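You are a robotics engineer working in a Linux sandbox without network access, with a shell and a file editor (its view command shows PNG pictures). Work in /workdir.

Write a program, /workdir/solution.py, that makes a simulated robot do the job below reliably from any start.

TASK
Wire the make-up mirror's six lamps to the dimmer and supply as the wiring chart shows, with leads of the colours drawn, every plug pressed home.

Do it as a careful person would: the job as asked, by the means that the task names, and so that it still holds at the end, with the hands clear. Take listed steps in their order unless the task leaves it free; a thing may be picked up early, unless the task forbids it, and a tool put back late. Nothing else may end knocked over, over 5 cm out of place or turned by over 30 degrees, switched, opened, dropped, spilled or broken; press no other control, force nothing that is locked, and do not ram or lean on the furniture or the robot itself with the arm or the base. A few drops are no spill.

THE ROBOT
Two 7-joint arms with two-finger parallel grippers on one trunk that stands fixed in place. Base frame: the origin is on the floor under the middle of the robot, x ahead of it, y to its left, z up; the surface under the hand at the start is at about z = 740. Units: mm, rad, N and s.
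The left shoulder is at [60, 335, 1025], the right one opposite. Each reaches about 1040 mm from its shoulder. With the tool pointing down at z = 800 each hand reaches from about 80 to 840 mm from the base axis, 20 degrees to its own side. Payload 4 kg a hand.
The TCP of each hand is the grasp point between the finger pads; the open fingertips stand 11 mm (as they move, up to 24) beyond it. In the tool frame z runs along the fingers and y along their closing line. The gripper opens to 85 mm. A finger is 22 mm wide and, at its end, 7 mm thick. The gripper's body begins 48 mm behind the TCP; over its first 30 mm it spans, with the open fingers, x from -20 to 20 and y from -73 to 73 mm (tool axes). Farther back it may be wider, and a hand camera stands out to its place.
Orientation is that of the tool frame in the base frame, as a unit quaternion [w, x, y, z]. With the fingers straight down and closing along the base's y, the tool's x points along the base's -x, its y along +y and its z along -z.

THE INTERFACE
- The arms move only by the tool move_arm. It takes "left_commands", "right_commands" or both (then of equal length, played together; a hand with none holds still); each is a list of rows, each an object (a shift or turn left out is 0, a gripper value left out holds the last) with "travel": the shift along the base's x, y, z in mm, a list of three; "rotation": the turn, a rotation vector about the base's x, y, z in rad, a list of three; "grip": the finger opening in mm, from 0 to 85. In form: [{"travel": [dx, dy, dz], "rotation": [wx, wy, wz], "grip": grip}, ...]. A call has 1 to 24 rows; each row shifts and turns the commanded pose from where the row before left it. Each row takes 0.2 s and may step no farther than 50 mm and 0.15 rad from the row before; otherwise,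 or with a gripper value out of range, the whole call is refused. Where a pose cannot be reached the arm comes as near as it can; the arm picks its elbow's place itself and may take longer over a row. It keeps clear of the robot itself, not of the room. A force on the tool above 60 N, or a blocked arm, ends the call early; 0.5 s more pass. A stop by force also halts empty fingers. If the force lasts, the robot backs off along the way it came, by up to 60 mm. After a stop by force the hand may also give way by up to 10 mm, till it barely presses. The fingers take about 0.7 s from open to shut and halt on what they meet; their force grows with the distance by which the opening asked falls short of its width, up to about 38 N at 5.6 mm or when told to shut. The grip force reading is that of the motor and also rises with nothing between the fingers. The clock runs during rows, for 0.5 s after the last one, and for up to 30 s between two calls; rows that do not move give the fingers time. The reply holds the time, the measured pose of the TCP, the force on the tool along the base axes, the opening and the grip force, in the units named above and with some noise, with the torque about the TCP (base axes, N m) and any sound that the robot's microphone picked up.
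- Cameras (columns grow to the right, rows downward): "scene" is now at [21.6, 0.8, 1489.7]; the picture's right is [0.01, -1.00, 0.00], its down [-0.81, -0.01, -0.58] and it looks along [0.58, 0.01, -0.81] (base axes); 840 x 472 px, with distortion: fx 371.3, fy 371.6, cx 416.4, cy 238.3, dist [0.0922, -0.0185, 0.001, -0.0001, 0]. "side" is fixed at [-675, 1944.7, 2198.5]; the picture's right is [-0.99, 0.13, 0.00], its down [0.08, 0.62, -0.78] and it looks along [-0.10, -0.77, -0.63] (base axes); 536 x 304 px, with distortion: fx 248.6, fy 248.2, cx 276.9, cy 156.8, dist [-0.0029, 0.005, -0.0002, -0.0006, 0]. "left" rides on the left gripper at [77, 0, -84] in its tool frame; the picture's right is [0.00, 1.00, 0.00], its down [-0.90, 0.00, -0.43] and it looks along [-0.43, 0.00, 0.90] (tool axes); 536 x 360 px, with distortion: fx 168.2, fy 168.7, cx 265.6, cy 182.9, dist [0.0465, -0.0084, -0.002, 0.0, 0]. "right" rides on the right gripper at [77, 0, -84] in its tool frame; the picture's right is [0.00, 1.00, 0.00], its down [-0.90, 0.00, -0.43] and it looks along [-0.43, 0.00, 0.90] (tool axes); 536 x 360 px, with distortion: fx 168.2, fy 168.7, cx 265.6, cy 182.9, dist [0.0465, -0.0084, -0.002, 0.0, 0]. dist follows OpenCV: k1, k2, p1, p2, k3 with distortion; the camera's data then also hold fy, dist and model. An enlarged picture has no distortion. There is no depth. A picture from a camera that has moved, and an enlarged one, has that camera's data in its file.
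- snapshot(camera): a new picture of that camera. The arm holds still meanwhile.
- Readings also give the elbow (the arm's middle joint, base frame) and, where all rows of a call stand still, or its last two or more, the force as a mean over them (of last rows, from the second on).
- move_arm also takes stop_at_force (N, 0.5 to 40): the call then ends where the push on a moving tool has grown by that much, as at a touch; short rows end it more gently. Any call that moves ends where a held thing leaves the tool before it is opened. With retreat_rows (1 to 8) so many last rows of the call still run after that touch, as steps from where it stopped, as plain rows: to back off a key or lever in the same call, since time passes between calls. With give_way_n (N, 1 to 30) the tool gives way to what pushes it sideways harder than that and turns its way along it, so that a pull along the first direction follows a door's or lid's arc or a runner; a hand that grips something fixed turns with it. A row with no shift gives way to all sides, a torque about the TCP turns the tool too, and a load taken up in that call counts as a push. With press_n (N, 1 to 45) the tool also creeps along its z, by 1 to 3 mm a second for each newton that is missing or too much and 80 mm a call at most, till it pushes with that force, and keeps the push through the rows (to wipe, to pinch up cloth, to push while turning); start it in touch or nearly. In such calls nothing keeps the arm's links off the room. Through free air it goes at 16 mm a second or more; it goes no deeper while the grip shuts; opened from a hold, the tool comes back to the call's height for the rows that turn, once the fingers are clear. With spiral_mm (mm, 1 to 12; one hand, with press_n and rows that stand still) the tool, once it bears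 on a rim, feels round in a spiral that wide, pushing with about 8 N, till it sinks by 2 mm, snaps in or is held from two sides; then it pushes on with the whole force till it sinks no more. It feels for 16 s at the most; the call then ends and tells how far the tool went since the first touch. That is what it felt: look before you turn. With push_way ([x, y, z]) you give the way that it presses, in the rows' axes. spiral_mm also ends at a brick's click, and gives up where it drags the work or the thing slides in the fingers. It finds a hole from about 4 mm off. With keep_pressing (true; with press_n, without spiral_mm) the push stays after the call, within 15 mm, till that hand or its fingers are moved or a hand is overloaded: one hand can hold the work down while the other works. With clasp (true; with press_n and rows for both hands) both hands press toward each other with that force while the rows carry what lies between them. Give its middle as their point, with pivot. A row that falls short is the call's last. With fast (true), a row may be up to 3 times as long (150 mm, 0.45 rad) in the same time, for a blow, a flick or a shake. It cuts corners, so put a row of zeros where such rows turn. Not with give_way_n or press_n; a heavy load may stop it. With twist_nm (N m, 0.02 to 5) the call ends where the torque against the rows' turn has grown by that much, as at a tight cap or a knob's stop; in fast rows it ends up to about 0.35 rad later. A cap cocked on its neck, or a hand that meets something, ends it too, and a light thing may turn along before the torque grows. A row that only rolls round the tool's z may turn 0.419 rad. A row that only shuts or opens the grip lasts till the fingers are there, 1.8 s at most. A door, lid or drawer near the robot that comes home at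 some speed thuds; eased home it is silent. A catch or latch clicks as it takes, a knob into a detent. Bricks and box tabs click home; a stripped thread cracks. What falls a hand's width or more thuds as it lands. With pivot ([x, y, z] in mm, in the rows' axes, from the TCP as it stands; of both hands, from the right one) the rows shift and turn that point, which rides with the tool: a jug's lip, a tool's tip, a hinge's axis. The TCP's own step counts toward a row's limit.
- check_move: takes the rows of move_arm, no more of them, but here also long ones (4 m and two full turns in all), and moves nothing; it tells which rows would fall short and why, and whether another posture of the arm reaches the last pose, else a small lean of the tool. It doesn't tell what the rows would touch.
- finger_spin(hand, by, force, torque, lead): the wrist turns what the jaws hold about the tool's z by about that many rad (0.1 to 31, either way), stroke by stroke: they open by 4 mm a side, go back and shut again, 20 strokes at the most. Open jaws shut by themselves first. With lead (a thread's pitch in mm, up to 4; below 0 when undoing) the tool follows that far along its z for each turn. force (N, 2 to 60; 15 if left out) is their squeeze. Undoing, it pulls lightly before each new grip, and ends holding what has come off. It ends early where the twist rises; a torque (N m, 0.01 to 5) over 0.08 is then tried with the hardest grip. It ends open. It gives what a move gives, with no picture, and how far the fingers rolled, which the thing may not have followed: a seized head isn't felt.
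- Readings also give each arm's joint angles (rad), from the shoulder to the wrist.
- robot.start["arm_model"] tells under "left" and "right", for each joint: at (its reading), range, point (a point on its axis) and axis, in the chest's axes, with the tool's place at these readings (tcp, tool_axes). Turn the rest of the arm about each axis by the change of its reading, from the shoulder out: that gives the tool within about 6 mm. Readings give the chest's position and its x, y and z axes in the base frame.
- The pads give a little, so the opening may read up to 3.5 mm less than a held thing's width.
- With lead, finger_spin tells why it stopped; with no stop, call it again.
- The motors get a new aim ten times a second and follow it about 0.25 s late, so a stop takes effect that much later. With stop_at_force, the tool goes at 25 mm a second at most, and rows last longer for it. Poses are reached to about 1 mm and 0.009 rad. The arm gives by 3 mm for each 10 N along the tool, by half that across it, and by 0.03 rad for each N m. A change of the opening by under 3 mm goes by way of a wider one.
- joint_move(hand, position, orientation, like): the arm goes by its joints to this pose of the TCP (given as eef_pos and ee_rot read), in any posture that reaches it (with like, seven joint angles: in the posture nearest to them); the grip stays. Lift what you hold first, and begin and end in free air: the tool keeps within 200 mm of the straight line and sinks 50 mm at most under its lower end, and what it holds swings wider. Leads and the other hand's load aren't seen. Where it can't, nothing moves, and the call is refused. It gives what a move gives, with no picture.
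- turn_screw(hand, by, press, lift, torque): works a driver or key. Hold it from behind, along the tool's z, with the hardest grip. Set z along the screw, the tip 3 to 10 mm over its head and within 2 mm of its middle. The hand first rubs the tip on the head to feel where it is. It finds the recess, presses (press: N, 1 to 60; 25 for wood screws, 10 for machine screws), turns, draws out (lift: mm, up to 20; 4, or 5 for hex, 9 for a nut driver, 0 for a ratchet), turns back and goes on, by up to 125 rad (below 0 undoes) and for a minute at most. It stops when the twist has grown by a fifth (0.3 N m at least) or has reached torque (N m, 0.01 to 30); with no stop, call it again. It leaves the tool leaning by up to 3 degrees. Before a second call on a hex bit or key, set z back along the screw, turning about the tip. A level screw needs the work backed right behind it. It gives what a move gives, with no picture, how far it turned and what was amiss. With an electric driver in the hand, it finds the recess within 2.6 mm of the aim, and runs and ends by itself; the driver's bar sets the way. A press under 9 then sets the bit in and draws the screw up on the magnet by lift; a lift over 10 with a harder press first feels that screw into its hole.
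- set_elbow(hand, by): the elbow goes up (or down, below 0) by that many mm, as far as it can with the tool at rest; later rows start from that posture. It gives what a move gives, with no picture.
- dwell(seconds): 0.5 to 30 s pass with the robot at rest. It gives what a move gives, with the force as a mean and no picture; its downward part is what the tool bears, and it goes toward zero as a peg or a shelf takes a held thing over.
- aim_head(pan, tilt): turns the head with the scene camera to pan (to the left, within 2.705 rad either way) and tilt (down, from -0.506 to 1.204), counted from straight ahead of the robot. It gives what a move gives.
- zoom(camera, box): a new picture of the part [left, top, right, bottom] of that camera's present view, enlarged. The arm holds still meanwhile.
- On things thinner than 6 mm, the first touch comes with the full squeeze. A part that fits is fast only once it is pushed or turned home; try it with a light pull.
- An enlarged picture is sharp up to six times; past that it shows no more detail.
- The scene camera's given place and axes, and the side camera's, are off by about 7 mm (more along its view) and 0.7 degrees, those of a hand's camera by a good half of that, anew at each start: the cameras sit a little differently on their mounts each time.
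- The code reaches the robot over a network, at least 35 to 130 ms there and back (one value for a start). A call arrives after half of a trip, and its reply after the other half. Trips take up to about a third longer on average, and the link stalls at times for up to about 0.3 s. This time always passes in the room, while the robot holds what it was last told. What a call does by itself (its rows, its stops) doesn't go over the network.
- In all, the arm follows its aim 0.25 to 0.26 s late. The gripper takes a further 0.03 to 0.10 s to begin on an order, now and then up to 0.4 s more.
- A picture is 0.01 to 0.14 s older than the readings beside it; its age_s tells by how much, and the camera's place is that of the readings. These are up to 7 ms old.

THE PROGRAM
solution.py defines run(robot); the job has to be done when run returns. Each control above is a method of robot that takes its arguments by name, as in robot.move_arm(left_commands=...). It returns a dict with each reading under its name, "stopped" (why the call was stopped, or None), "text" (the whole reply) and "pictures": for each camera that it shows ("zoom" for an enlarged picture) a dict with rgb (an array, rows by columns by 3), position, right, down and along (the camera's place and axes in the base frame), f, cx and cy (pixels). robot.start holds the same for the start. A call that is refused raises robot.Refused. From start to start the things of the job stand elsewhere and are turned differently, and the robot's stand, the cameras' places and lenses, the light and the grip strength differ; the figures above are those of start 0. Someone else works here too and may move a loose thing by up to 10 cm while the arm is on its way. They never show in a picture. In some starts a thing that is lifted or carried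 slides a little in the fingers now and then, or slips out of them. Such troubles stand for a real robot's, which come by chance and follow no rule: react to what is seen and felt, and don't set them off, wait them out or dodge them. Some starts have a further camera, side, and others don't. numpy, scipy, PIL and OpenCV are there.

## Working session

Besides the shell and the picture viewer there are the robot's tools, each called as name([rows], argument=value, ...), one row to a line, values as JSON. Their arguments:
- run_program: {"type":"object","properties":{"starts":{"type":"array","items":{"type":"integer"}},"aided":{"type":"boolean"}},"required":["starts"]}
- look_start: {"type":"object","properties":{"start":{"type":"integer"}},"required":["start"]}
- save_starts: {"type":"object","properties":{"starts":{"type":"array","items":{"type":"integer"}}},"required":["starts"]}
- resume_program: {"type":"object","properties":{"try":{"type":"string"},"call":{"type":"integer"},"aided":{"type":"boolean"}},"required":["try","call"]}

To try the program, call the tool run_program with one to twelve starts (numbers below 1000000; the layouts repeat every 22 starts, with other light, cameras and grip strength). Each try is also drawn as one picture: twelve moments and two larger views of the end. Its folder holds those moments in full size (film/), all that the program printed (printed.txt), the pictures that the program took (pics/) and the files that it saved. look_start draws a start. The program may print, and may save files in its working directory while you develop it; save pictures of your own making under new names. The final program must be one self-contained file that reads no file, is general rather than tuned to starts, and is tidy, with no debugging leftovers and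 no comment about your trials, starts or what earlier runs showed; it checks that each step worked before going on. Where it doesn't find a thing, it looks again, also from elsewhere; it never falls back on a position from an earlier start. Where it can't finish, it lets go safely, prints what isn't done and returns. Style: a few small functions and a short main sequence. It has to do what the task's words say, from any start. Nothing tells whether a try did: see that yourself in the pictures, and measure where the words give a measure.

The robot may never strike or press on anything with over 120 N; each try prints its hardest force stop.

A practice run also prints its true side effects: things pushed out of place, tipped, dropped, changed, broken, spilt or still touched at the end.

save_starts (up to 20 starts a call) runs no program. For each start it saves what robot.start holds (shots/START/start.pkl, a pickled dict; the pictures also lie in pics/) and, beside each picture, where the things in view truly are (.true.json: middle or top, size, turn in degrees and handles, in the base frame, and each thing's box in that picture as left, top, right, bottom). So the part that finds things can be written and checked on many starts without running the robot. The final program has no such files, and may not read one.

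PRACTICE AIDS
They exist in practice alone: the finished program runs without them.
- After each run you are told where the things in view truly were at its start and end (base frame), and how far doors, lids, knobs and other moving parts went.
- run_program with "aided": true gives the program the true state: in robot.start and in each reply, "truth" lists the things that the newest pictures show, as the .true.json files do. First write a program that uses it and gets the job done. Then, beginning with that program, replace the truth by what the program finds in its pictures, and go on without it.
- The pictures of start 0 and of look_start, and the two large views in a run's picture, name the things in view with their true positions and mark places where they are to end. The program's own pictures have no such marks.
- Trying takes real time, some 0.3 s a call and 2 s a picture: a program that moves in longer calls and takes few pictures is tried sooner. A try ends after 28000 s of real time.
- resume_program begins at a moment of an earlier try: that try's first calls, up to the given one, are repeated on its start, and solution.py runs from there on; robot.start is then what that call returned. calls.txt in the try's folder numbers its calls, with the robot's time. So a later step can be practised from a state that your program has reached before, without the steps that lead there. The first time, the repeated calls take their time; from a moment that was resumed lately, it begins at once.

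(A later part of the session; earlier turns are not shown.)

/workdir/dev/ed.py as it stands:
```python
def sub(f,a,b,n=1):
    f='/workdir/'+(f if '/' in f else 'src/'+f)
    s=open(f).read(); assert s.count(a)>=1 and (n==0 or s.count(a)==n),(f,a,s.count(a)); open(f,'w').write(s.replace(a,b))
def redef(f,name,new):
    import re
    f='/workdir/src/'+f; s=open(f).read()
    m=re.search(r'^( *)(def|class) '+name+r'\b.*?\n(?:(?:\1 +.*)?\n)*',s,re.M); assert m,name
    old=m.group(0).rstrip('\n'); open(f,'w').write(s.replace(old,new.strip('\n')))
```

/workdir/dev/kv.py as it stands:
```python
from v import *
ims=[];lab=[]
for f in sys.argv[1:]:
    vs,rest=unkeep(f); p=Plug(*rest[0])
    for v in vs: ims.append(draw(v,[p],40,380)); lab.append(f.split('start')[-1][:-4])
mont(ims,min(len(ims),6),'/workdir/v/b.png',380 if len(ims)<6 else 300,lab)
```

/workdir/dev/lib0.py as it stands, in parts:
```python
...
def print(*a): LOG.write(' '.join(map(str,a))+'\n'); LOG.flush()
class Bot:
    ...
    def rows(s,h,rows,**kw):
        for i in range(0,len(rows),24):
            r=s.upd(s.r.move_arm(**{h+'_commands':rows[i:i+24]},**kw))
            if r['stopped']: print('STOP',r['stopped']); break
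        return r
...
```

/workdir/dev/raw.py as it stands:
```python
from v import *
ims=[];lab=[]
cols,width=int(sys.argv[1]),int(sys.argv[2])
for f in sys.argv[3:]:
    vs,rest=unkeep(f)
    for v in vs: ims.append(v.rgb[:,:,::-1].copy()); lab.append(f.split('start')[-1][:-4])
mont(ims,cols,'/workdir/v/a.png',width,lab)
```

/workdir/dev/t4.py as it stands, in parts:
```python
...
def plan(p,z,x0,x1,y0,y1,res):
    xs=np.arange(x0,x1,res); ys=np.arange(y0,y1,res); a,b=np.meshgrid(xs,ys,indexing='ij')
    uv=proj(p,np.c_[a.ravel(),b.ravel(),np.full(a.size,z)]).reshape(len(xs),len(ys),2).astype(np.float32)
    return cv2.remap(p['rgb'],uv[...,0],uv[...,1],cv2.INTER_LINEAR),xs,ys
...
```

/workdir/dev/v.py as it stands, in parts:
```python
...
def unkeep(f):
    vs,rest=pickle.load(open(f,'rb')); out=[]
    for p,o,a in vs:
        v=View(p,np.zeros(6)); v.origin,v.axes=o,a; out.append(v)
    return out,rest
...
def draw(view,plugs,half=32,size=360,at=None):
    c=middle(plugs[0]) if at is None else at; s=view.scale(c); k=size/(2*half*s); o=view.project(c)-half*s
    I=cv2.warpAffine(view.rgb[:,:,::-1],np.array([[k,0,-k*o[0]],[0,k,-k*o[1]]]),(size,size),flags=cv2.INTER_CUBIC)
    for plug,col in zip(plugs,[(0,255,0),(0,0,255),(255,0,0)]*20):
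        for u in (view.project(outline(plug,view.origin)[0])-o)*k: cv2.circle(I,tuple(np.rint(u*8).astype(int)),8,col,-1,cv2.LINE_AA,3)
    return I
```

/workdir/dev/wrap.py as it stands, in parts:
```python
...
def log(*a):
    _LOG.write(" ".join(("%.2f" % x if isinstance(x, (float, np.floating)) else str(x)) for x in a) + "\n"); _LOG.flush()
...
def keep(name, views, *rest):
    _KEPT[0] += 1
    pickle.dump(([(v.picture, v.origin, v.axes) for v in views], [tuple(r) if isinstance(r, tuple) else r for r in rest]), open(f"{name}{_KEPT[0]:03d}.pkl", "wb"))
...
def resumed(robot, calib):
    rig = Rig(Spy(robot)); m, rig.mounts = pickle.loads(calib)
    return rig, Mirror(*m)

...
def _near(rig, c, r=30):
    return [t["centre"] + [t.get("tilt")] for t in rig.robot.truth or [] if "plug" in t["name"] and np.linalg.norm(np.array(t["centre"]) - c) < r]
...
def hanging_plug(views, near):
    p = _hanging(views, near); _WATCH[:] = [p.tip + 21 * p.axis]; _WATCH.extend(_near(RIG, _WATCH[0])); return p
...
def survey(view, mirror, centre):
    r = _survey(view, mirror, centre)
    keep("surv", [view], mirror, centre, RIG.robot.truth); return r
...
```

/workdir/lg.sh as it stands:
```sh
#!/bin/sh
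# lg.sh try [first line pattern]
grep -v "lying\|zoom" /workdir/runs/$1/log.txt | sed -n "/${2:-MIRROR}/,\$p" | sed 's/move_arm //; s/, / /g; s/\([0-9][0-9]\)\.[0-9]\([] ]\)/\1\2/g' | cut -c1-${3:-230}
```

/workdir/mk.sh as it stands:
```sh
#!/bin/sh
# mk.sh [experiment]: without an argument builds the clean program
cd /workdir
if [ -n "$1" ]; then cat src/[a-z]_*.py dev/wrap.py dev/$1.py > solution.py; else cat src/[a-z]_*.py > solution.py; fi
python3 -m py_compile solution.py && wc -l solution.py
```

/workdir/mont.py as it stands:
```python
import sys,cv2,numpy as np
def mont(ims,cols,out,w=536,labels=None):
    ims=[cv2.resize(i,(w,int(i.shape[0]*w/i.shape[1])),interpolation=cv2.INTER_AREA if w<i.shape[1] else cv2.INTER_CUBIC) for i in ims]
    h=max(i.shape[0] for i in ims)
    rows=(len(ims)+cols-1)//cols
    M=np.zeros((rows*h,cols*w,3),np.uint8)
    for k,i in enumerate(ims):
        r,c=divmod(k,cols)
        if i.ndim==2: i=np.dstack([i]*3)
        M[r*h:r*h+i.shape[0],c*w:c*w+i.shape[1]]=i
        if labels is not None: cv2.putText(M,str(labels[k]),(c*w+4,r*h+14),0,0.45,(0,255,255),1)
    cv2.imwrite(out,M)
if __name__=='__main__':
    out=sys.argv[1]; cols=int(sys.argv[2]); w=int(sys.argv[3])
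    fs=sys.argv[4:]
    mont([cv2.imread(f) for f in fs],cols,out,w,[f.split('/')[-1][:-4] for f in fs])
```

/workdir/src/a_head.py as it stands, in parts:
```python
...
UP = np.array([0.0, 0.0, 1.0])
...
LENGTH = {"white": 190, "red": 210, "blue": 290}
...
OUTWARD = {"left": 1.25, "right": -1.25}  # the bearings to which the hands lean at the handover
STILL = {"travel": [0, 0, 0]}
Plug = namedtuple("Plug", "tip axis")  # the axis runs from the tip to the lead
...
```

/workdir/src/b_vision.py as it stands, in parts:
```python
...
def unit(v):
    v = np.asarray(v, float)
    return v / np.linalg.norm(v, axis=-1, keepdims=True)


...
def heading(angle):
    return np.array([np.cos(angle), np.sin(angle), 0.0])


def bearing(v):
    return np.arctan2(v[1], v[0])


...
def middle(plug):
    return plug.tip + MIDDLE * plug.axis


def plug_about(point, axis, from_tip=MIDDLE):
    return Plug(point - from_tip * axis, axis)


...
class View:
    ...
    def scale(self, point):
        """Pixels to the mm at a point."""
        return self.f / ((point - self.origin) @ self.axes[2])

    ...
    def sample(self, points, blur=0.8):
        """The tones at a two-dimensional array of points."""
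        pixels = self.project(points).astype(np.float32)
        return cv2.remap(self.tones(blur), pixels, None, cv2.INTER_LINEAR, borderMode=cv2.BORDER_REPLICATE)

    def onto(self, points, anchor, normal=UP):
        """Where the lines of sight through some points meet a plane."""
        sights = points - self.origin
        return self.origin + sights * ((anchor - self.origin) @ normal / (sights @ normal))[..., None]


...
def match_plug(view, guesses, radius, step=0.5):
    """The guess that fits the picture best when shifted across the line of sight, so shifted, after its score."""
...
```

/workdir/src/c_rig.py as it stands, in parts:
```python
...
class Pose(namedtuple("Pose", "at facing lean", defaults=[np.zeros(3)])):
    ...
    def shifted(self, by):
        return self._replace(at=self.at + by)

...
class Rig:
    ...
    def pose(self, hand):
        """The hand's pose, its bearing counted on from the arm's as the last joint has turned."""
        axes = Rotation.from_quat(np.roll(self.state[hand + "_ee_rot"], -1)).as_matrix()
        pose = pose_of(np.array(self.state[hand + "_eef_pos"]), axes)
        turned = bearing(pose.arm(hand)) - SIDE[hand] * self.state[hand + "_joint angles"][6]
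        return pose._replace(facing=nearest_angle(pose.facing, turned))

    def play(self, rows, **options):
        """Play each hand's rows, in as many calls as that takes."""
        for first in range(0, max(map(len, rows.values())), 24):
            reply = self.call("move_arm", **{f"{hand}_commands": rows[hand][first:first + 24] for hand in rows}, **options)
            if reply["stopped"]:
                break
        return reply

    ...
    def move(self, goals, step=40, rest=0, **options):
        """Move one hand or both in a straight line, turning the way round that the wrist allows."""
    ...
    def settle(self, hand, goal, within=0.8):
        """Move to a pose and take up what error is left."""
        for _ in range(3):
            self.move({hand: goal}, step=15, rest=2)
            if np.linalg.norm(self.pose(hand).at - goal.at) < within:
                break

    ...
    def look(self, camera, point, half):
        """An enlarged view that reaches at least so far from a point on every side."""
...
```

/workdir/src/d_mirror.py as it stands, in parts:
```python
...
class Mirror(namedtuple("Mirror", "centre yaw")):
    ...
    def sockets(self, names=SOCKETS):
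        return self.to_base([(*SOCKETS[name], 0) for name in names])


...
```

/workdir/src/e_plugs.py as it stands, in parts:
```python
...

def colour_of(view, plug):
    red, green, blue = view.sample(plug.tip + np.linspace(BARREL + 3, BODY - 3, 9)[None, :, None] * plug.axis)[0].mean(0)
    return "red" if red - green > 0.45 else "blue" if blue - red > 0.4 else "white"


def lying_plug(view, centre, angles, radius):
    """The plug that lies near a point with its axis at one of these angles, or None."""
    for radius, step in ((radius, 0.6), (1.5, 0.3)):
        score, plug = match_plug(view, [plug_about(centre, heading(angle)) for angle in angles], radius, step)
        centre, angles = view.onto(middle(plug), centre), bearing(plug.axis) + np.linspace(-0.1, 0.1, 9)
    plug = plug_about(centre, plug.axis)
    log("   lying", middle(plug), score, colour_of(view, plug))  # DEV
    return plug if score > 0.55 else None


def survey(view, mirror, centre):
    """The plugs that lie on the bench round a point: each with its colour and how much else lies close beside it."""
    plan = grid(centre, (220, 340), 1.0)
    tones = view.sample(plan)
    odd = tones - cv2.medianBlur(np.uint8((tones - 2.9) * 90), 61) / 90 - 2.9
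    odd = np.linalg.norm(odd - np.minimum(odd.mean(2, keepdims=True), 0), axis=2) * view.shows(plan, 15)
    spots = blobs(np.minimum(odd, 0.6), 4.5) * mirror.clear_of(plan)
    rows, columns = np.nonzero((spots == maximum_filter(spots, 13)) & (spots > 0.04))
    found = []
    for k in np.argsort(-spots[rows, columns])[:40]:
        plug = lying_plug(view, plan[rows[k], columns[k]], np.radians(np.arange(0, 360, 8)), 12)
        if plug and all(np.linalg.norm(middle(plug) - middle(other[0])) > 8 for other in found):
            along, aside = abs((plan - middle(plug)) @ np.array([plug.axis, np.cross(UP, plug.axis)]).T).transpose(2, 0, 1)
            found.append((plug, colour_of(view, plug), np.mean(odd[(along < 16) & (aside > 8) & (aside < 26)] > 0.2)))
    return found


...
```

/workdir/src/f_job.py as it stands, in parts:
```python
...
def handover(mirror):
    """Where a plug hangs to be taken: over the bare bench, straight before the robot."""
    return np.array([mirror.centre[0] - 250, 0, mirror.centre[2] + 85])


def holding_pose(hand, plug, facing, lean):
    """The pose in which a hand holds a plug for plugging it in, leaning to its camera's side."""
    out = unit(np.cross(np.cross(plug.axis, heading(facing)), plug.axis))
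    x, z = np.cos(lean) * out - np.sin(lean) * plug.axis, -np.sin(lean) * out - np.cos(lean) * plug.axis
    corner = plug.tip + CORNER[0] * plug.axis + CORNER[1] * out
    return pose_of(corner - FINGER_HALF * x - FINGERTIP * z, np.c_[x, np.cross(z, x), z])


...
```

```bash
cd /workdir && cat > dev/mkres.py <<'E'
import sys
# mkres.py TRY body.py -> dev/xr.py with that try's calibration
open('/workdir/dev/xr.py','w').write("CAL = %r\n"%open(f'/workdir/runs/{sys.argv[1]}/cal.pkl','rb').read()+open('/workdir/dev/'+sys.argv[2]).read())
E
cat > dev/r1.py <<'E'
def run(robot):
    rig, mirror = resumed(robot, CAL)
    spot = handover(mirror); hand = "right"; out = heading(OUTWARD[hand])
    def pic():
        keep("side", [rig.look("scene", spot + 90*UP, 110), rig.look("left", spot + 60*UP, 140)], plug)
        log("near", _near(rig, spot))
    plug = hanging_plug([rig.look(camera, spot, 85) for camera in ("scene", hand)], spot)
    pic()
    between = plug_about(middle(plug), unit((plug.axis @ out) * out + plug.axis * UP))
    for lean in (45, 39, 33):
        rig.settle(hand, holding_pose(hand, between, OUTWARD[hand], np.radians(lean)))
        pic()
        hanging_plug([rig.look(camera, middle(plug), 60) for camera in ("scene", hand)], middle(plug))
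E
python3 dev/mkres.py 017_start19 r1.py && ./mk.sh xr
```

```text
811 solution.py
```

resume_program(try="017_start19", call=62, aided=true)

```text
start 19: the program ran to its end; ended at 116 s after 29 calls; force stops 0; side effects: ml white1 b is still touched; ml white1 is still touched; picture: runs/018_start19/film.png
truly, at the start (base frame, mm): red link lead middle [738.0, 535.0, 743.0]; red barrel plug middle [701.0, 468.0, 745.0], turned -18.0 degrees; red barrel plug middle [744.0, 459.0, 745.0], turned 176.0 degrees; blue link lead middle [607.0, 518.0, 742.0]; blue barrel plug middle [605.0, 422.0, 745.0], turned 12.0 degrees; blue barrel plug middle [648.0, 431.0, 745.0], turned -169.0 degrees; white link lead middle [521.0, 519.0, 743.0]; white barrel plug middle [504.0, 449.0, 745.0], turned 0.0 degrees; white barrel plug middle [548.0, 452.0, 745.0], turned -170.0 degrees; white link lead middle [439.0, -119.0, 743.0]; white barrel plug middle [382.0, -76.0, 745.0], turned 39.0 degrees; white barrel plug middle [418.0, -51.0, 745.0], turned -150.0 degrees; white link lead middle [572.0, -249.0, 743.0]; white barrel plug middle [579.0, -178.0, 745.0], turned -19.0 degrees; white barrel plug middle [619.0, -196.0, 745.0], turned 151.0 degrees; white link lead middle [696.0, -268.0, 743.0]
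truly, at the end (base frame, mm): red link lead middle [738.0, 535.0, 743.0]; red barrel plug middle [701.0, 468.0, 745.0], turned -18.0 degrees; red barrel plug middle [744.0, 459.0, 745.0], turned 176.0 degrees; blue link lead middle [607.0, 518.0, 742.0]; blue barrel plug middle [605.0, 422.0, 745.0], turned 12.0 degrees; blue barrel plug middle [648.0, 431.0, 745.0], turned -169.0 degrees; white link lead middle [521.0, 519.0, 743.0]; white barrel plug middle [504.0, 449.0, 745.0], turned 0.0 degrees; white barrel plug middle [548.0, 452.0, 745.0], turned -170.0 degrees; white link lead middle [397.0, 4.0, 975.0]; white barrel plug middle [389.0, 12.0, 866.0], turned -153.0 degrees; white barrel plug middle [397.0, 58.0, 1007.0], turned 150.0 degrees; white link lead middle [572.0, -249.0, 743.0]; white barrel plug middle [579.0, -178.0, 745.0], turned -19.0 degrees; white barrel plug middle [619.0, -196.0, 745.0], turned 151.0 degrees; white link lead middle [696.0, -268.0, 743.0]
```

```bash
cd /workdir && ./lg.sh 018_start19 "hanging" 150; cd dev; python3 raw.py 4 480 ../runs/018_start19/side*.pkl ../runs/018_start19/hang00[46].pkl
```

```text
   hanging [-6.9   8.28  9.27] [-0.1  -0.19  0.98] 0.72 0.55 gap 0.38
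near [[391 8.0 868 13]]
  # 11 t 106.70 R [395 -4.1 887] F[-0.5 -0.4 -0.1] w70 q[0.5 0.7 0.5 1.9 -1.3 1.4 -0.5] ey-187  
  # 12 t 107.90 R [393 -5.1 888] F[0.2 -0.8 0.6] w70 q[0.5 0.7 0.5 2.0 -1.3 1.4 -0.5] ey-189  
  # 13 t 109.00 R [395 -5.7 888] F[-0.3 0.0 0.3] w70 q[0.5 0.7 0.5 1.9 -1.3 1.4 -0.5] ey-187  
near [[391 8.0 868 13]]
   hanging [-0.42 -0.13  0.23] [-0.1  -0.2   0.97] 0.68 0.63 gap 0.51
  # 18 t 111.10 R [393 -3.9 889] F[0.1 0.6 -0.2] w70 q[0.6 0.7 0.5 2.0 -1.3 1.3 -0.6] ey-180  
  # 19 t 112.20 R [394 -3.0 888] F[0.2 -0.3 -0.2] w70 q[0.6 0.7 0.5 1.9 -1.3 1.3 -0.6] ey-178  
  # 20 t 113.40 R [394 -3.1 890] F[0.5 0.4 0.2] w70 q[0.6 0.7 0.5 1.9 -1.2 1.3 -0.6] ey-179  
near [[391 8.0 868 13]]
   hanging [-0.54 -0.04  0.02] [-0.08 -0.21  0.97] 0.70 0.65 gap 0.55
  # 25 t 115.40 R [392 -1.4 890] F[0.1 -0.1 0.1] w70 q[0.7 0.6 0.6 1.9 -1.2 1.2 -0.7] ey-172  
near [[389 12 866 12]]
   hanging [-2.04  3.4  -2.81] [-0.11 -0.19  0.98] 0.72 0.59 gap 0.81
```

View /workdir/v/a.png

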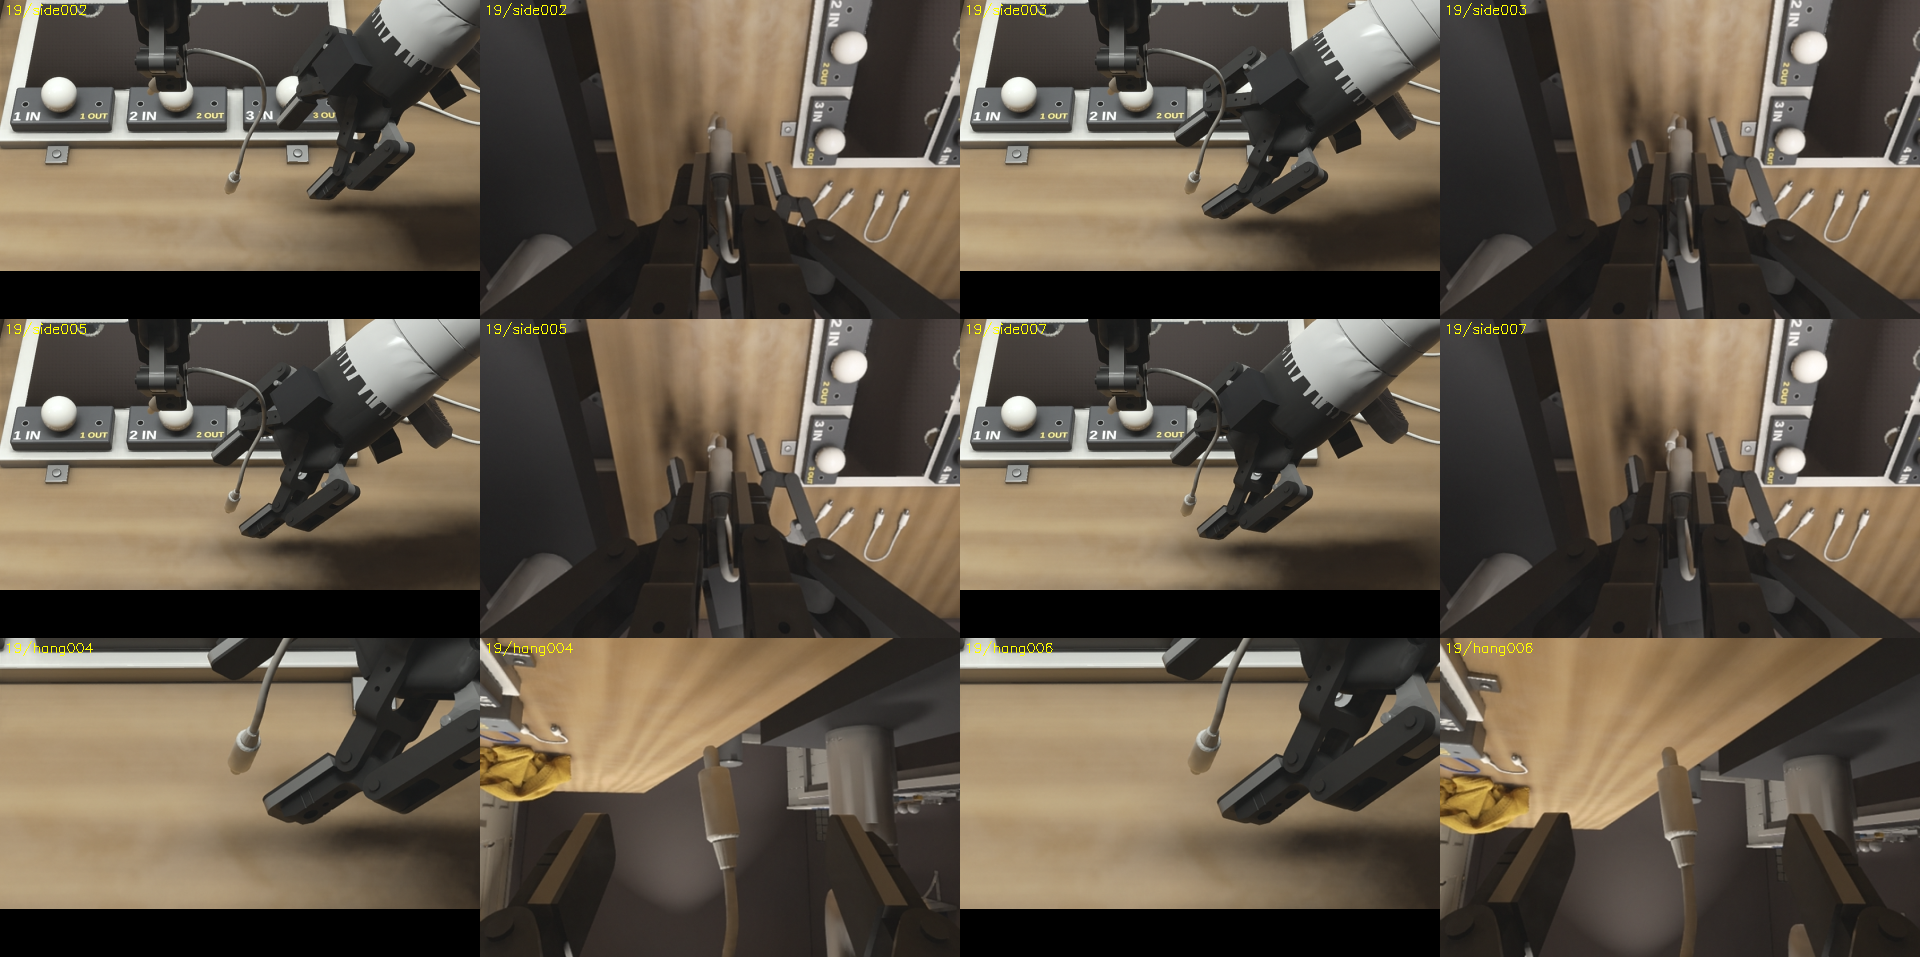

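```bash
cd /workdir && cat > dev/r1.py <<'E'
def run(robot):
    rig, mirror = resumed(robot, CAL)
    rig.move({"right": rig.pose("right").shifted([0,-20,25])}, step=5)
    for k in range(7):
        r = rig.play({"left": [{"travel": [0,0,1.5]}]*2 + [STILL]*2})
        log(r["left_wrist_torque"], _near(rig, mirror.sockets(["5 IN"])[0], 45))
    log(r["text"])
E
python3 dev/mkres.py 017_start4 r1.py && ./mk.sh xr
```

```text
805 solution.py
```

resume_program(try="017_start4", call=82, aided=true)

```text
start 4: the program ran to its end; ended at 155 s after 14 calls; force stops 0; side effects: ml white1 a is still touched; ml white1 b is still touched; picture: runs/019_start4/film.png
truly, at the start (base frame, mm): red link lead middle [787.0, 277.0, 743.0]; red barrel plug middle [744.0, 214.0, 745.0], turned -23.0 degrees; red barrel plug middle [786.0, 201.0, 745.0], turned 170.0 degrees; blue link lead middle [634.0, 338.0, 742.0]; blue barrel plug middle [613.0, 244.0, 745.0], turned 1.0 degrees; blue barrel plug middle [657.0, 245.0, 745.0], turned 180.0 degrees; white link lead middle [428.0, 233.0, 743.0]; white barrel plug middle [430.0, 162.0, 745.0], turned 16.0 degrees; white barrel plug middle [472.0, 177.0, 745.0], turned -154.0 degrees; white link lead middle [475.0, -397.0, 743.0]; white barrel plug middle [439.0, -336.0, 745.0], turned 17.0 degrees; white barrel plug middle [481.0, -326.0, 745.0], turned -173.0 degrees; white link lead middle [547.0, -438.0, 743.0]; white barrel plug middle [534.0, -368.0, 745.0], turned -3.0 degrees; white barrel plug middle [577.0, -373.0, 745.0], turned 168.0 degrees; white link lead middle [695.0, -469.0, 743.0]
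truly, at the end (base frame, mm): red link lead middle [787.0, 277.0, 743.0]; blue link lead middle [634.0, 338.0, 742.0]; blue barrel plug middle [613.0, 244.0, 745.0], turned 1.0 degrees; blue barrel plug middle [657.0, 245.0, 745.0], turned 180.0 degrees; white link lead middle [428.0, 233.0, 743.0]; white barrel plug middle [430.0, 162.0, 745.0], turned 16.0 degrees; white barrel plug middle [472.0, 177.0, 745.0], turned -154.0 degrees; white link lead middle [761.0, -193.0, 863.0]; white barrel plug middle [748.0, -231.0, 813.0], turned -164.0 degrees; white barrel plug middle [747.0, -168.0, 786.0], turned 167.0 degrees; white link lead middle [547.0, -438.0, 743.0]; white barrel plug middle [534.0, -368.0, 745.0], turned -3.0 degrees; white barrel plug middle [577.0, -373.0, 745.0], turned 168.0 degrees; white link lead middle [695.0, -469.0, 743.0]; white barrel plug middle [663.0, -405.0, 745.0], turned 12.0 degrees; white barrel plug middle [707.0, -399.0, 745.0], turned -177.0 degrees
```

```bash
cd /workdir && grep -v snapshot runs/019_start4/log.txt | cut -c1-220
```

```text
  # 1 dwell t 141.10  
  # 5 aim_head t 142.60  
  # 7 move_arm t 144.80 R [747.1, -241.3, 838.1] F[-0.2, -0.3, 0.0] w10.7 q[-0.1, 1.2, 0.2, 0.7, -0.8, 1.4, -1.2] ey-368  
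  # 8 move_arm t 146.20 L [745.7, -163.4, 808.7] F[3.1, -2.0, -3.9] w10.8 q[0.6, 1.3, 0.3, 0.6, -0.8, 1.0, -2.1] ey122  
[-0.05, -0.08, -0.01] [[748.0, -170.0, 786.0, 0]]
  # 9 move_arm t 147.60 L [745.3, -163.0, 808.8] F[3.8, -2.8, -7.2] w10.8 q[0.6, 1.3, 0.3, 0.6, -0.8, 1.0, -2.1] ey124  
[0.0, -0.13, 0.03] [[748.0, -169.0, 786.0, 2]]
  # 10 move_arm t 149.10 L [745.4, -163.1, 808.9] F[3.9, -1.0, -6.8] w10.8 q[0.6, 1.3, 0.3, 0.6, -0.8, 1.0, -2.1] ey124  
[0.0, -0.1, 0.04] [[748.0, -169.0, 786.0, 2]]
  # 11 move_arm t 150.50 L [745.5, -163.0, 808.9] F[2.9, -2.6, -7.5] w10.8 q[0.6, 1.3, 0.3, 0.5, -0.8, 1.0, -2.1] ey123  
[-0.06, -0.12, 0.06] [[748.0, -169.0, 786.0, 2]]
  # 12 move_arm t 151.90 L [745.3, -162.7, 809.1] F[4.5, -1.6, -7.4] w10.8 q[0.6, 1.3, 0.3, 0.5, -0.8, 1.0, -2.1] ey122  
[-0.05, -0.12, 0.06] [[748.0, -169.0, 786.0, 3]]
  # 13 move_arm t 153.30 L [745.0, -162.5, 809.3] F[4.1, -2.2, -7.0] w10.8 q[0.6, 1.3, 0.3, 0.5, -0.8, 1.0, -2.1] ey121  
[-0.03, -0.18, 0.01] [[747.0, -169.0, 786.0, 4]]
  # 14 move_arm t 154.80 L [744.7, -161.8, 809.4] F[5.8, -2.8, -6.5] w11.4 q[0.6, 1.3, 0.3, 0.5, -0.8, 1.0, -2.1] ey126  
[0.0, -0.19, 0.07] [[747.0, -168.0, 786.0, 6]]
time: 154.8
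left_eef_pos: [744.7, -161.8, 809.4]
left_ee_rot: [0.235, 0.548, 0.785, -0.168]
left_contact_force: [5.8, -2.8, -6.5]
left_mean force: [5.79, -2.93, -7.11]
left_wrist_torque: [0.0, -0.19, 0.07]
left_grip_width: 11.4
left_grip_force: 20.7
left_joint angles: [0.552, 1.286, 0.304, 0.539, -0.813, 0.986, -2.105]
left_elbow: [405.9, 125.7, 1140.2]
right_eef_pos: [747.0, -240.9, 837.6]
right_ee_rot: [-0.22, 0.678, -0.67, -0.208]
right_contact_force: [-1.0, -0.5, -0.9]
right_mean force: [-0.16, -0.01, -0.06]
right_wrist_torque: [0.01, 0.0, 0.03]
right_grip_width: 10.7
right_grip_force: 21.2
right_joint angles: [-0.082, 1.178, 0.168, 0.705, -0.775, 1.422, -1.222]
right_elbow: [446.6, -367.7, 1185.7]
left joints allow a turn about the tool's z of: [5.411, -0.873]
chest position: [0.4, -0.1, 1024.8]
chest axes: [[1.0, 0.0, -0.0003], [0.0, 1.0, 0.0001], [0.0003, -0.0001, 1.0]]
head pan, tilt: [-0.002, 0.949]
```

```bash
cd /workdir/dev && python3 kv.py $(ls ../runs/017_start19/held*.pkl | head -10) $(ls ../runs/017_start4/held*.pkl | head -3) $(ls ../runs/017_start9/held*.pkl | head -5) && python3 - <<'E'
from v import *
for f in sorted(glob.glob('../runs/017_start19/held*.pkl'))[:10]:
    vs,r=unkeep(f); print(f[-11:], r[2], vs[0].scale(middle(Plug(*r[0]))))
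E
```

```text
held007.pkl [-0.35  0.8   0.57  0.76] 5.201571596830057
held008.pkl [-1.91 -1.45  6.96  7.89] 5.5391526941364
held009.pkl [-0.23 -0.17 -0.22 -0.23] 5.213812965645711
held010.pkl [-1.86 -0.13  5.08  8.73] 5.566986778836944
held017.pkl [-1.21  0.38  6.25  3.76] 5.186075169202632
held018.pkl [-0.09 -0.02 -0.65 -0.31] 5.536101855864452
held026.pkl [ 0.14 -0.46  1.39  0.83] 5.222335925035401
held027.pkl [ 0.55  0.43 -1.47 -0.21] 5.591759304861892
held034.pkl [ 5.26  0.1  -4.1   1.69] 5.184237632896923
held035.pkl [0.18 0.43 0.28 0.79] 5.610155245274031
```

View /workdir/v/b.png

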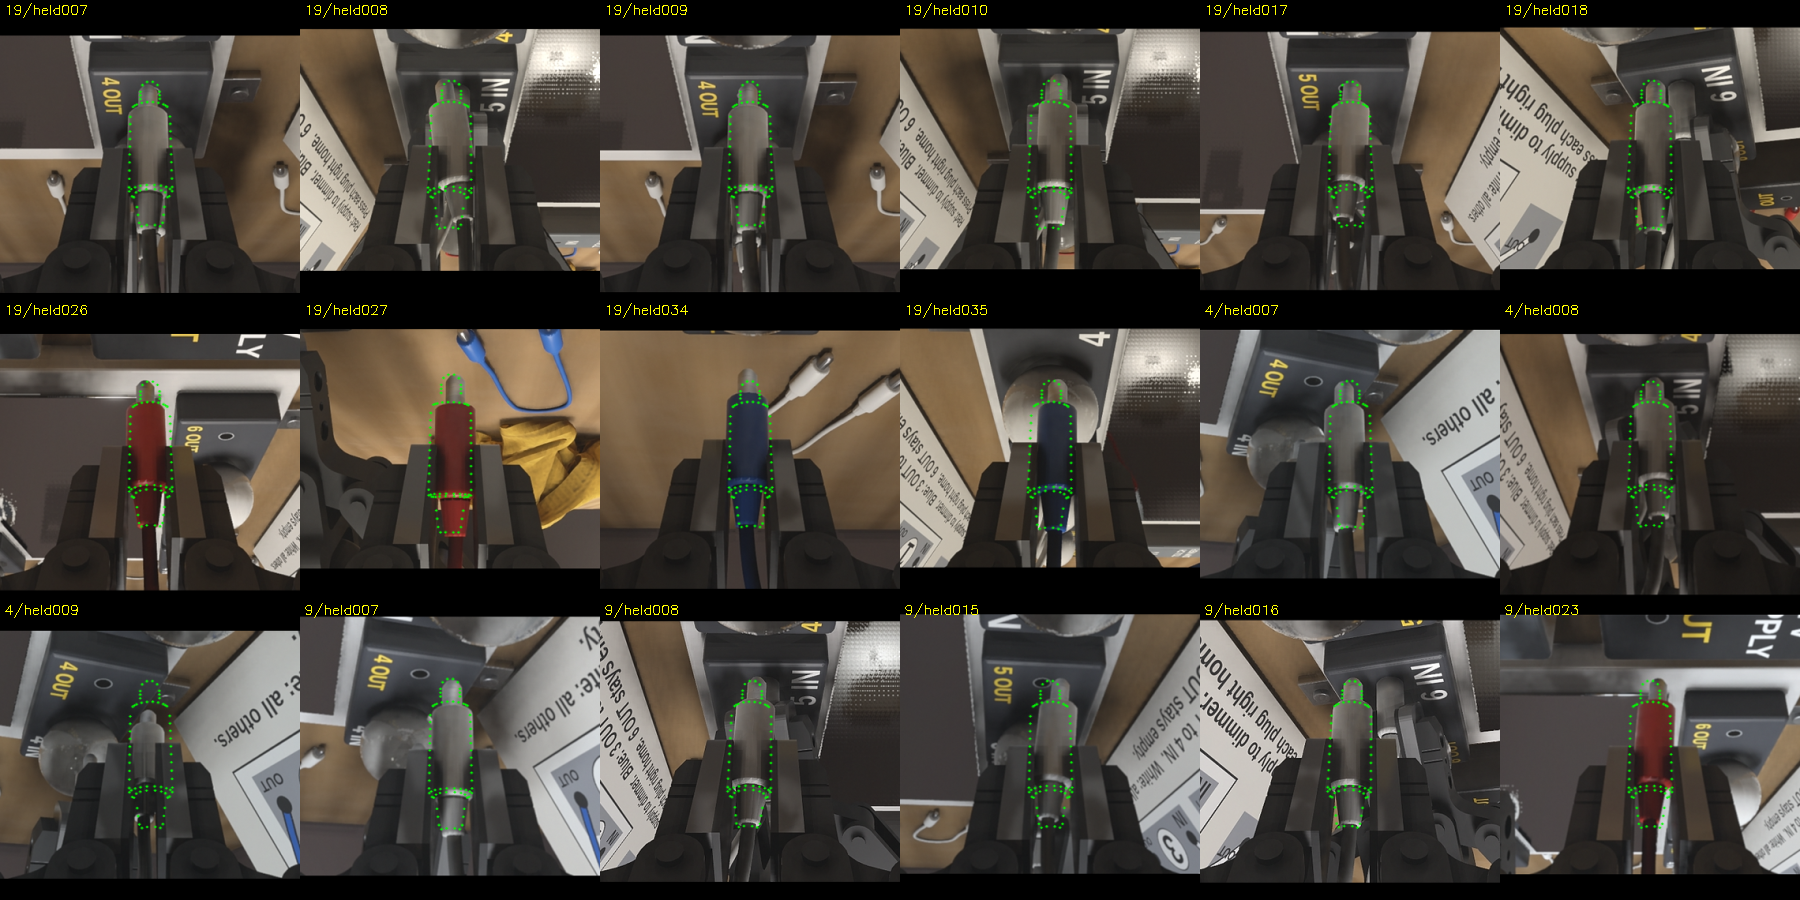

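```bash
cd /workdir/dev && cat > t9.py <<'E'
import v as V
from v import *
ims=[];lab=[]
orig=V.lying_plug
def spy(view,centre,angles,radius):
    rec=[]
    V.log=lambda *a: rec.append(a)
    p=orig(view,centre,angles,radius)
    if p is not None and not any(np.linalg.norm(middle(p)-q)<8 for q in seen):
        seen.append(middle(p)); sc=rec[-1][2]
        s2,_=match_plug(view,[plug_about(middle(p),heading(a)) for a in bearing(-p.axis)+np.linspace(-.1,.1,9)],5,.3)
        ims.append(draw(view,[p],32,150)); lab.append(f"{name} {sc:.2f} {s2:.2f}")
    return p
V.lying_plug=spy
for d in sys.argv[1:]:
    seen=[]; name=d.split('start')[1]
    for f in sorted(glob.glob(f'../runs/{d}/surv*.pkl'))[:4]:
        vs,r=unkeep(f); t=time.time(); survey(vs[0],Mirror(*r[0]),r[1])
    print(d,len(seen),time.time()-t)
mont(ims,12,'/workdir/v/b.png',150,lab)
E
python3 t9.py 017_start1 017_start4 017_start9 017_start13 017_start19; grep -A3 "# 93 " ../runs/017_start1/log.txt | cut -c1-150
```

```text
017_start1 14 1.4101152420043945
017_start4 13 1.3782188892364502
017_start9 14 1.3457086086273193
017_start13 14 1.3875386714935303
017_start19 14 1.3507413864135742
  # 93 move_arm t 155.70 L [461.6, 321.1, 826.1] F[0.7, -0.8, 0.5] w50.2 q[-0.1, 0.5, -0.1, 2.0, 0.1, 0.6, 1.3] ey347  
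  # 94 zoom {'camera': 'left', 'box': [195, 132, 334, 225]}
   lying [463.66 320.03 745.26] 0.58 white
  # 95 move_arm t 156.90 L [461.7, 321.3, 826.1] F[0.4, -0.3, 0.4] w21.6 q[-0.1, 0.5, -0.1, 2.0, 0.1, 0.6, 1.3] ey351  
```

View /workdir/v/b.png

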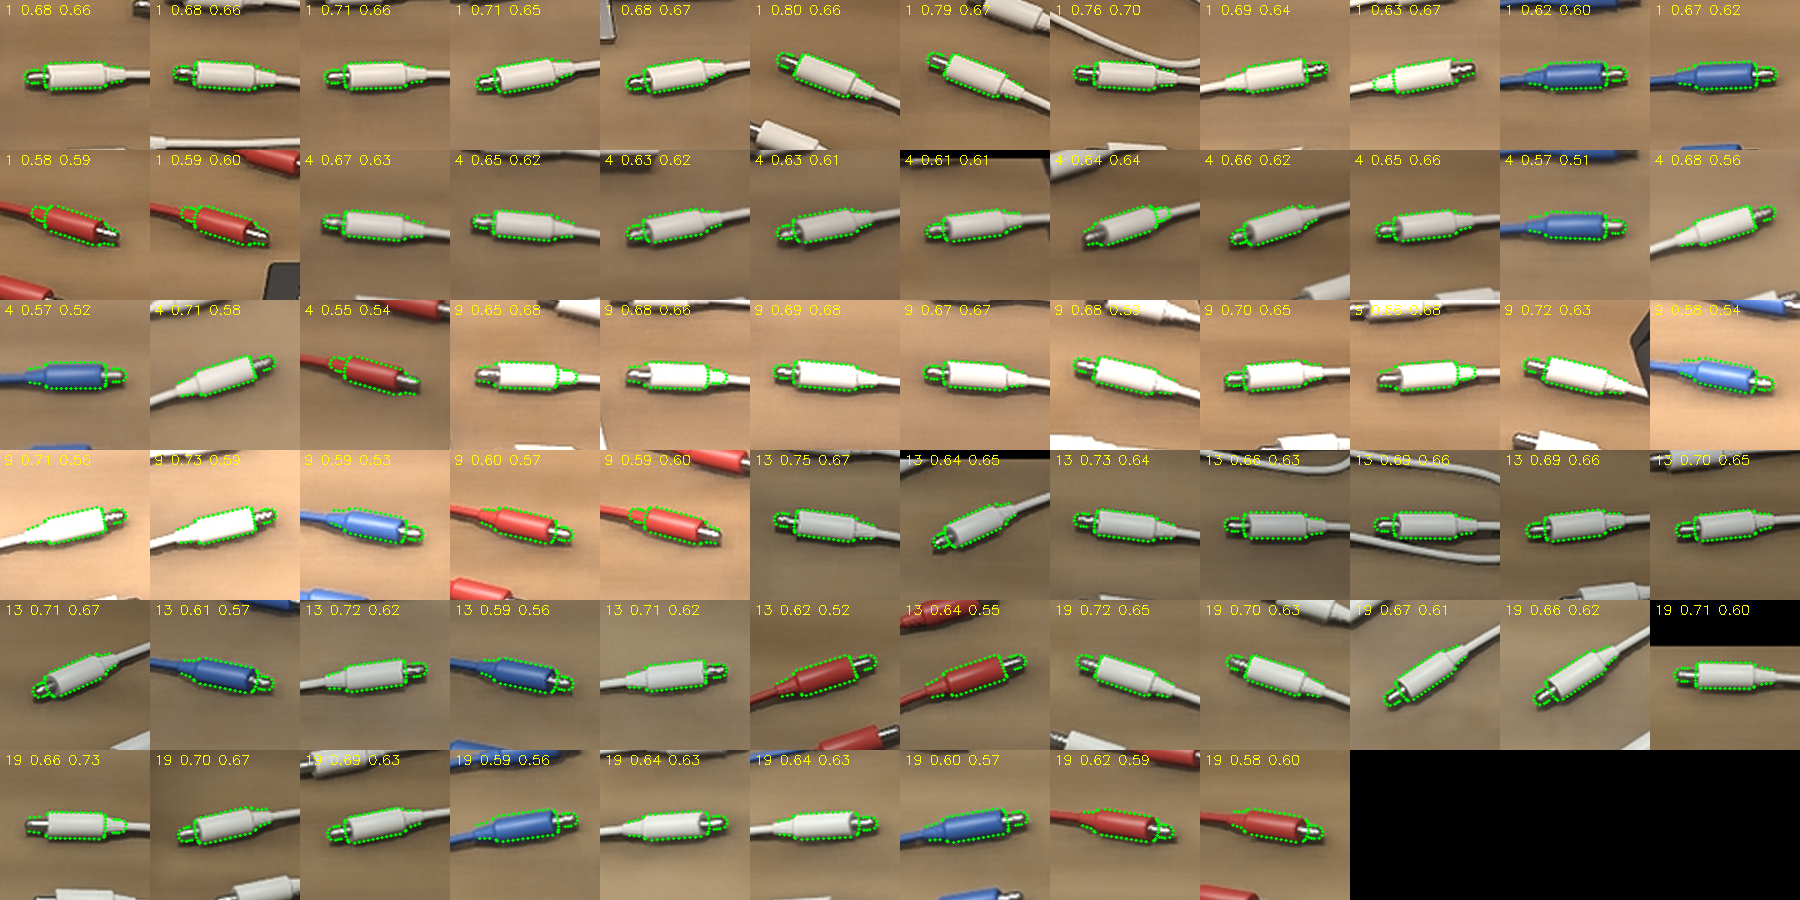

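```bash
cd /workdir/dev && python3 - <<'E'
from ed import *
redef('e_plugs.py','colour_of','''
def colour_of(view, plug):
    """How cleanly a lying plug and the start of its lead stand out from the wood round them, and in what colour."""
    ways = np.array([plug.axis, unit(np.cross(plug.axis, middle(plug) - view.origin))])
    on = [(s, 0) for s in (*range(13, 43, 3), *range(44, 50))]
    off = [*product(range(0, 46, 5), (-9.5, 9.5)), *product(range(-7, -1), [0])]
    tones = view.sample(plug.tip + np.array([on + off]) @ ways)[0]
    on, off = np.split(tones @ np.array([(1, -1, 0), (-1, 0, 1), (0.1, 0.1, 0.1)]).T, [len(on)])
    body, wood = np.median(on[:7], axis=0), np.median(off, axis=0)
    redder, bluer, brighter = contrast = body - wood
    likeness = [np.mean(abs((part - body) @ contrast) < 0.55 * contrast @ contrast) for part in (on, off)]
    colours = {"red": redder > 0.3, "blue": bluer > 0.6 and body[1] > 0.4, "white": bluer > 0.1 and brighter > 0}
    return likeness[0] - likeness[1], next((colour for colour in colours if colours[colour] and wood[1] < -0.15), None)
''')
redef('e_plugs.py','lying_plug','''
def lying_plug(view, centre, radius):
    """The plug that lies near a point, and its colour, which is None if there is no plug."""
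    _, rough = match_plug(view, [plug_about(centre, heading(a)) for a in np.radians(range(0, 180, 6))], radius, 0.6)
    centre, fits = view.onto(middle(rough), centre), []
    for axis in (rough.axis, -rough.axis):
        guesses = [plug_about(centre, heading(bearing(axis) + by)) for by in np.linspace(-0.12, 0.12, 9)]
        edges, plug = match_plug(view, guesses, 4, 0.4)
        plug = plug_about(view.onto(middle(plug), centre), plug.axis)
        likeness, colour = colour_of(view, plug)
        fits.append((edges + likeness, plug, colour if edges > 0.45 and likeness > 0.65 else None))
        log("   lying", middle(plug), edges, likeness, colour)  # DEV
    return max(fits, key=lambda fit: fit[0])[1:]
''')
sub('e_plugs.py','''        plug = lying_plug(view, plan[rows[k], columns[k]], np.radians(np.arange(0, 360, 8)), 12)
        if plug and all''','''        plug, colour = lying_plug(view, plan[rows[k], columns[k]], 12)
        if colour and all''')
sub('e_plugs.py','found.append((plug, colour_of(view, plug), ','found.append((plug, colour, ')
E
cat > t9.py <<'E'
import v as V
from v import *
ims=[];lab=[]
orig=V.lying_plug
def spy(view,centre,radius):
    rec=[]
    V.log=lambda *a: rec.append(a)
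    p,c=orig(view,centre,radius)
    rec.sort(key=lambda a:-a[2]-a[3]); a,b=rec
    if (c or (a[2]>.4 and a[3]>.55)) and not any(np.linalg.norm(middle(p)-q)<8 and c==cc for q,cc in seen):
        seen.append((middle(p),c))
        if not c or a[2]<.56 or a[3]<.9 or a[2]+a[3]-b[2]-b[3]<.3:
            ims.append(draw(view,[p],32,200)); lab.append(f"{name} {str(c)[0]} {a[2]:.2f} {a[3]:.2f}|{b[2]:.2f} {b[3]:.2f}".replace('0.','.'))
    return p,c
V.lying_plug=spy
for d in sys.argv[1:]:
    seen=[]; name=d.split('start')[1]
    fs=sorted(glob.glob(f'../runs/{d}/surv*.pkl'))
    for f in fs[:4]+fs[4:][-4:]:
        vs,r=unkeep(f); t=time.time(); survey(vs[0],Mirror(*r[0]),r[1])
    print(d,[sum(c==k for _,c in seen) for k in LENGTH],time.time()-t)
mont(ims,9,'/workdir/v/b.png',200,lab)
E
python3 t9.py 017_start1 017_start4 017_start9 017_start13 017_start19
```

```text
017_start1 [10, 2, 2] 1.280998945236206
017_start4 [10, 2, 2] 1.2957606315612793
017_start9 [13, 2, 2] 1.2762970924377441
017_start13 [12, 2, 2] 1.2828083038330078
017_start19 [11, 2, 2] 1.2698853015899658
```

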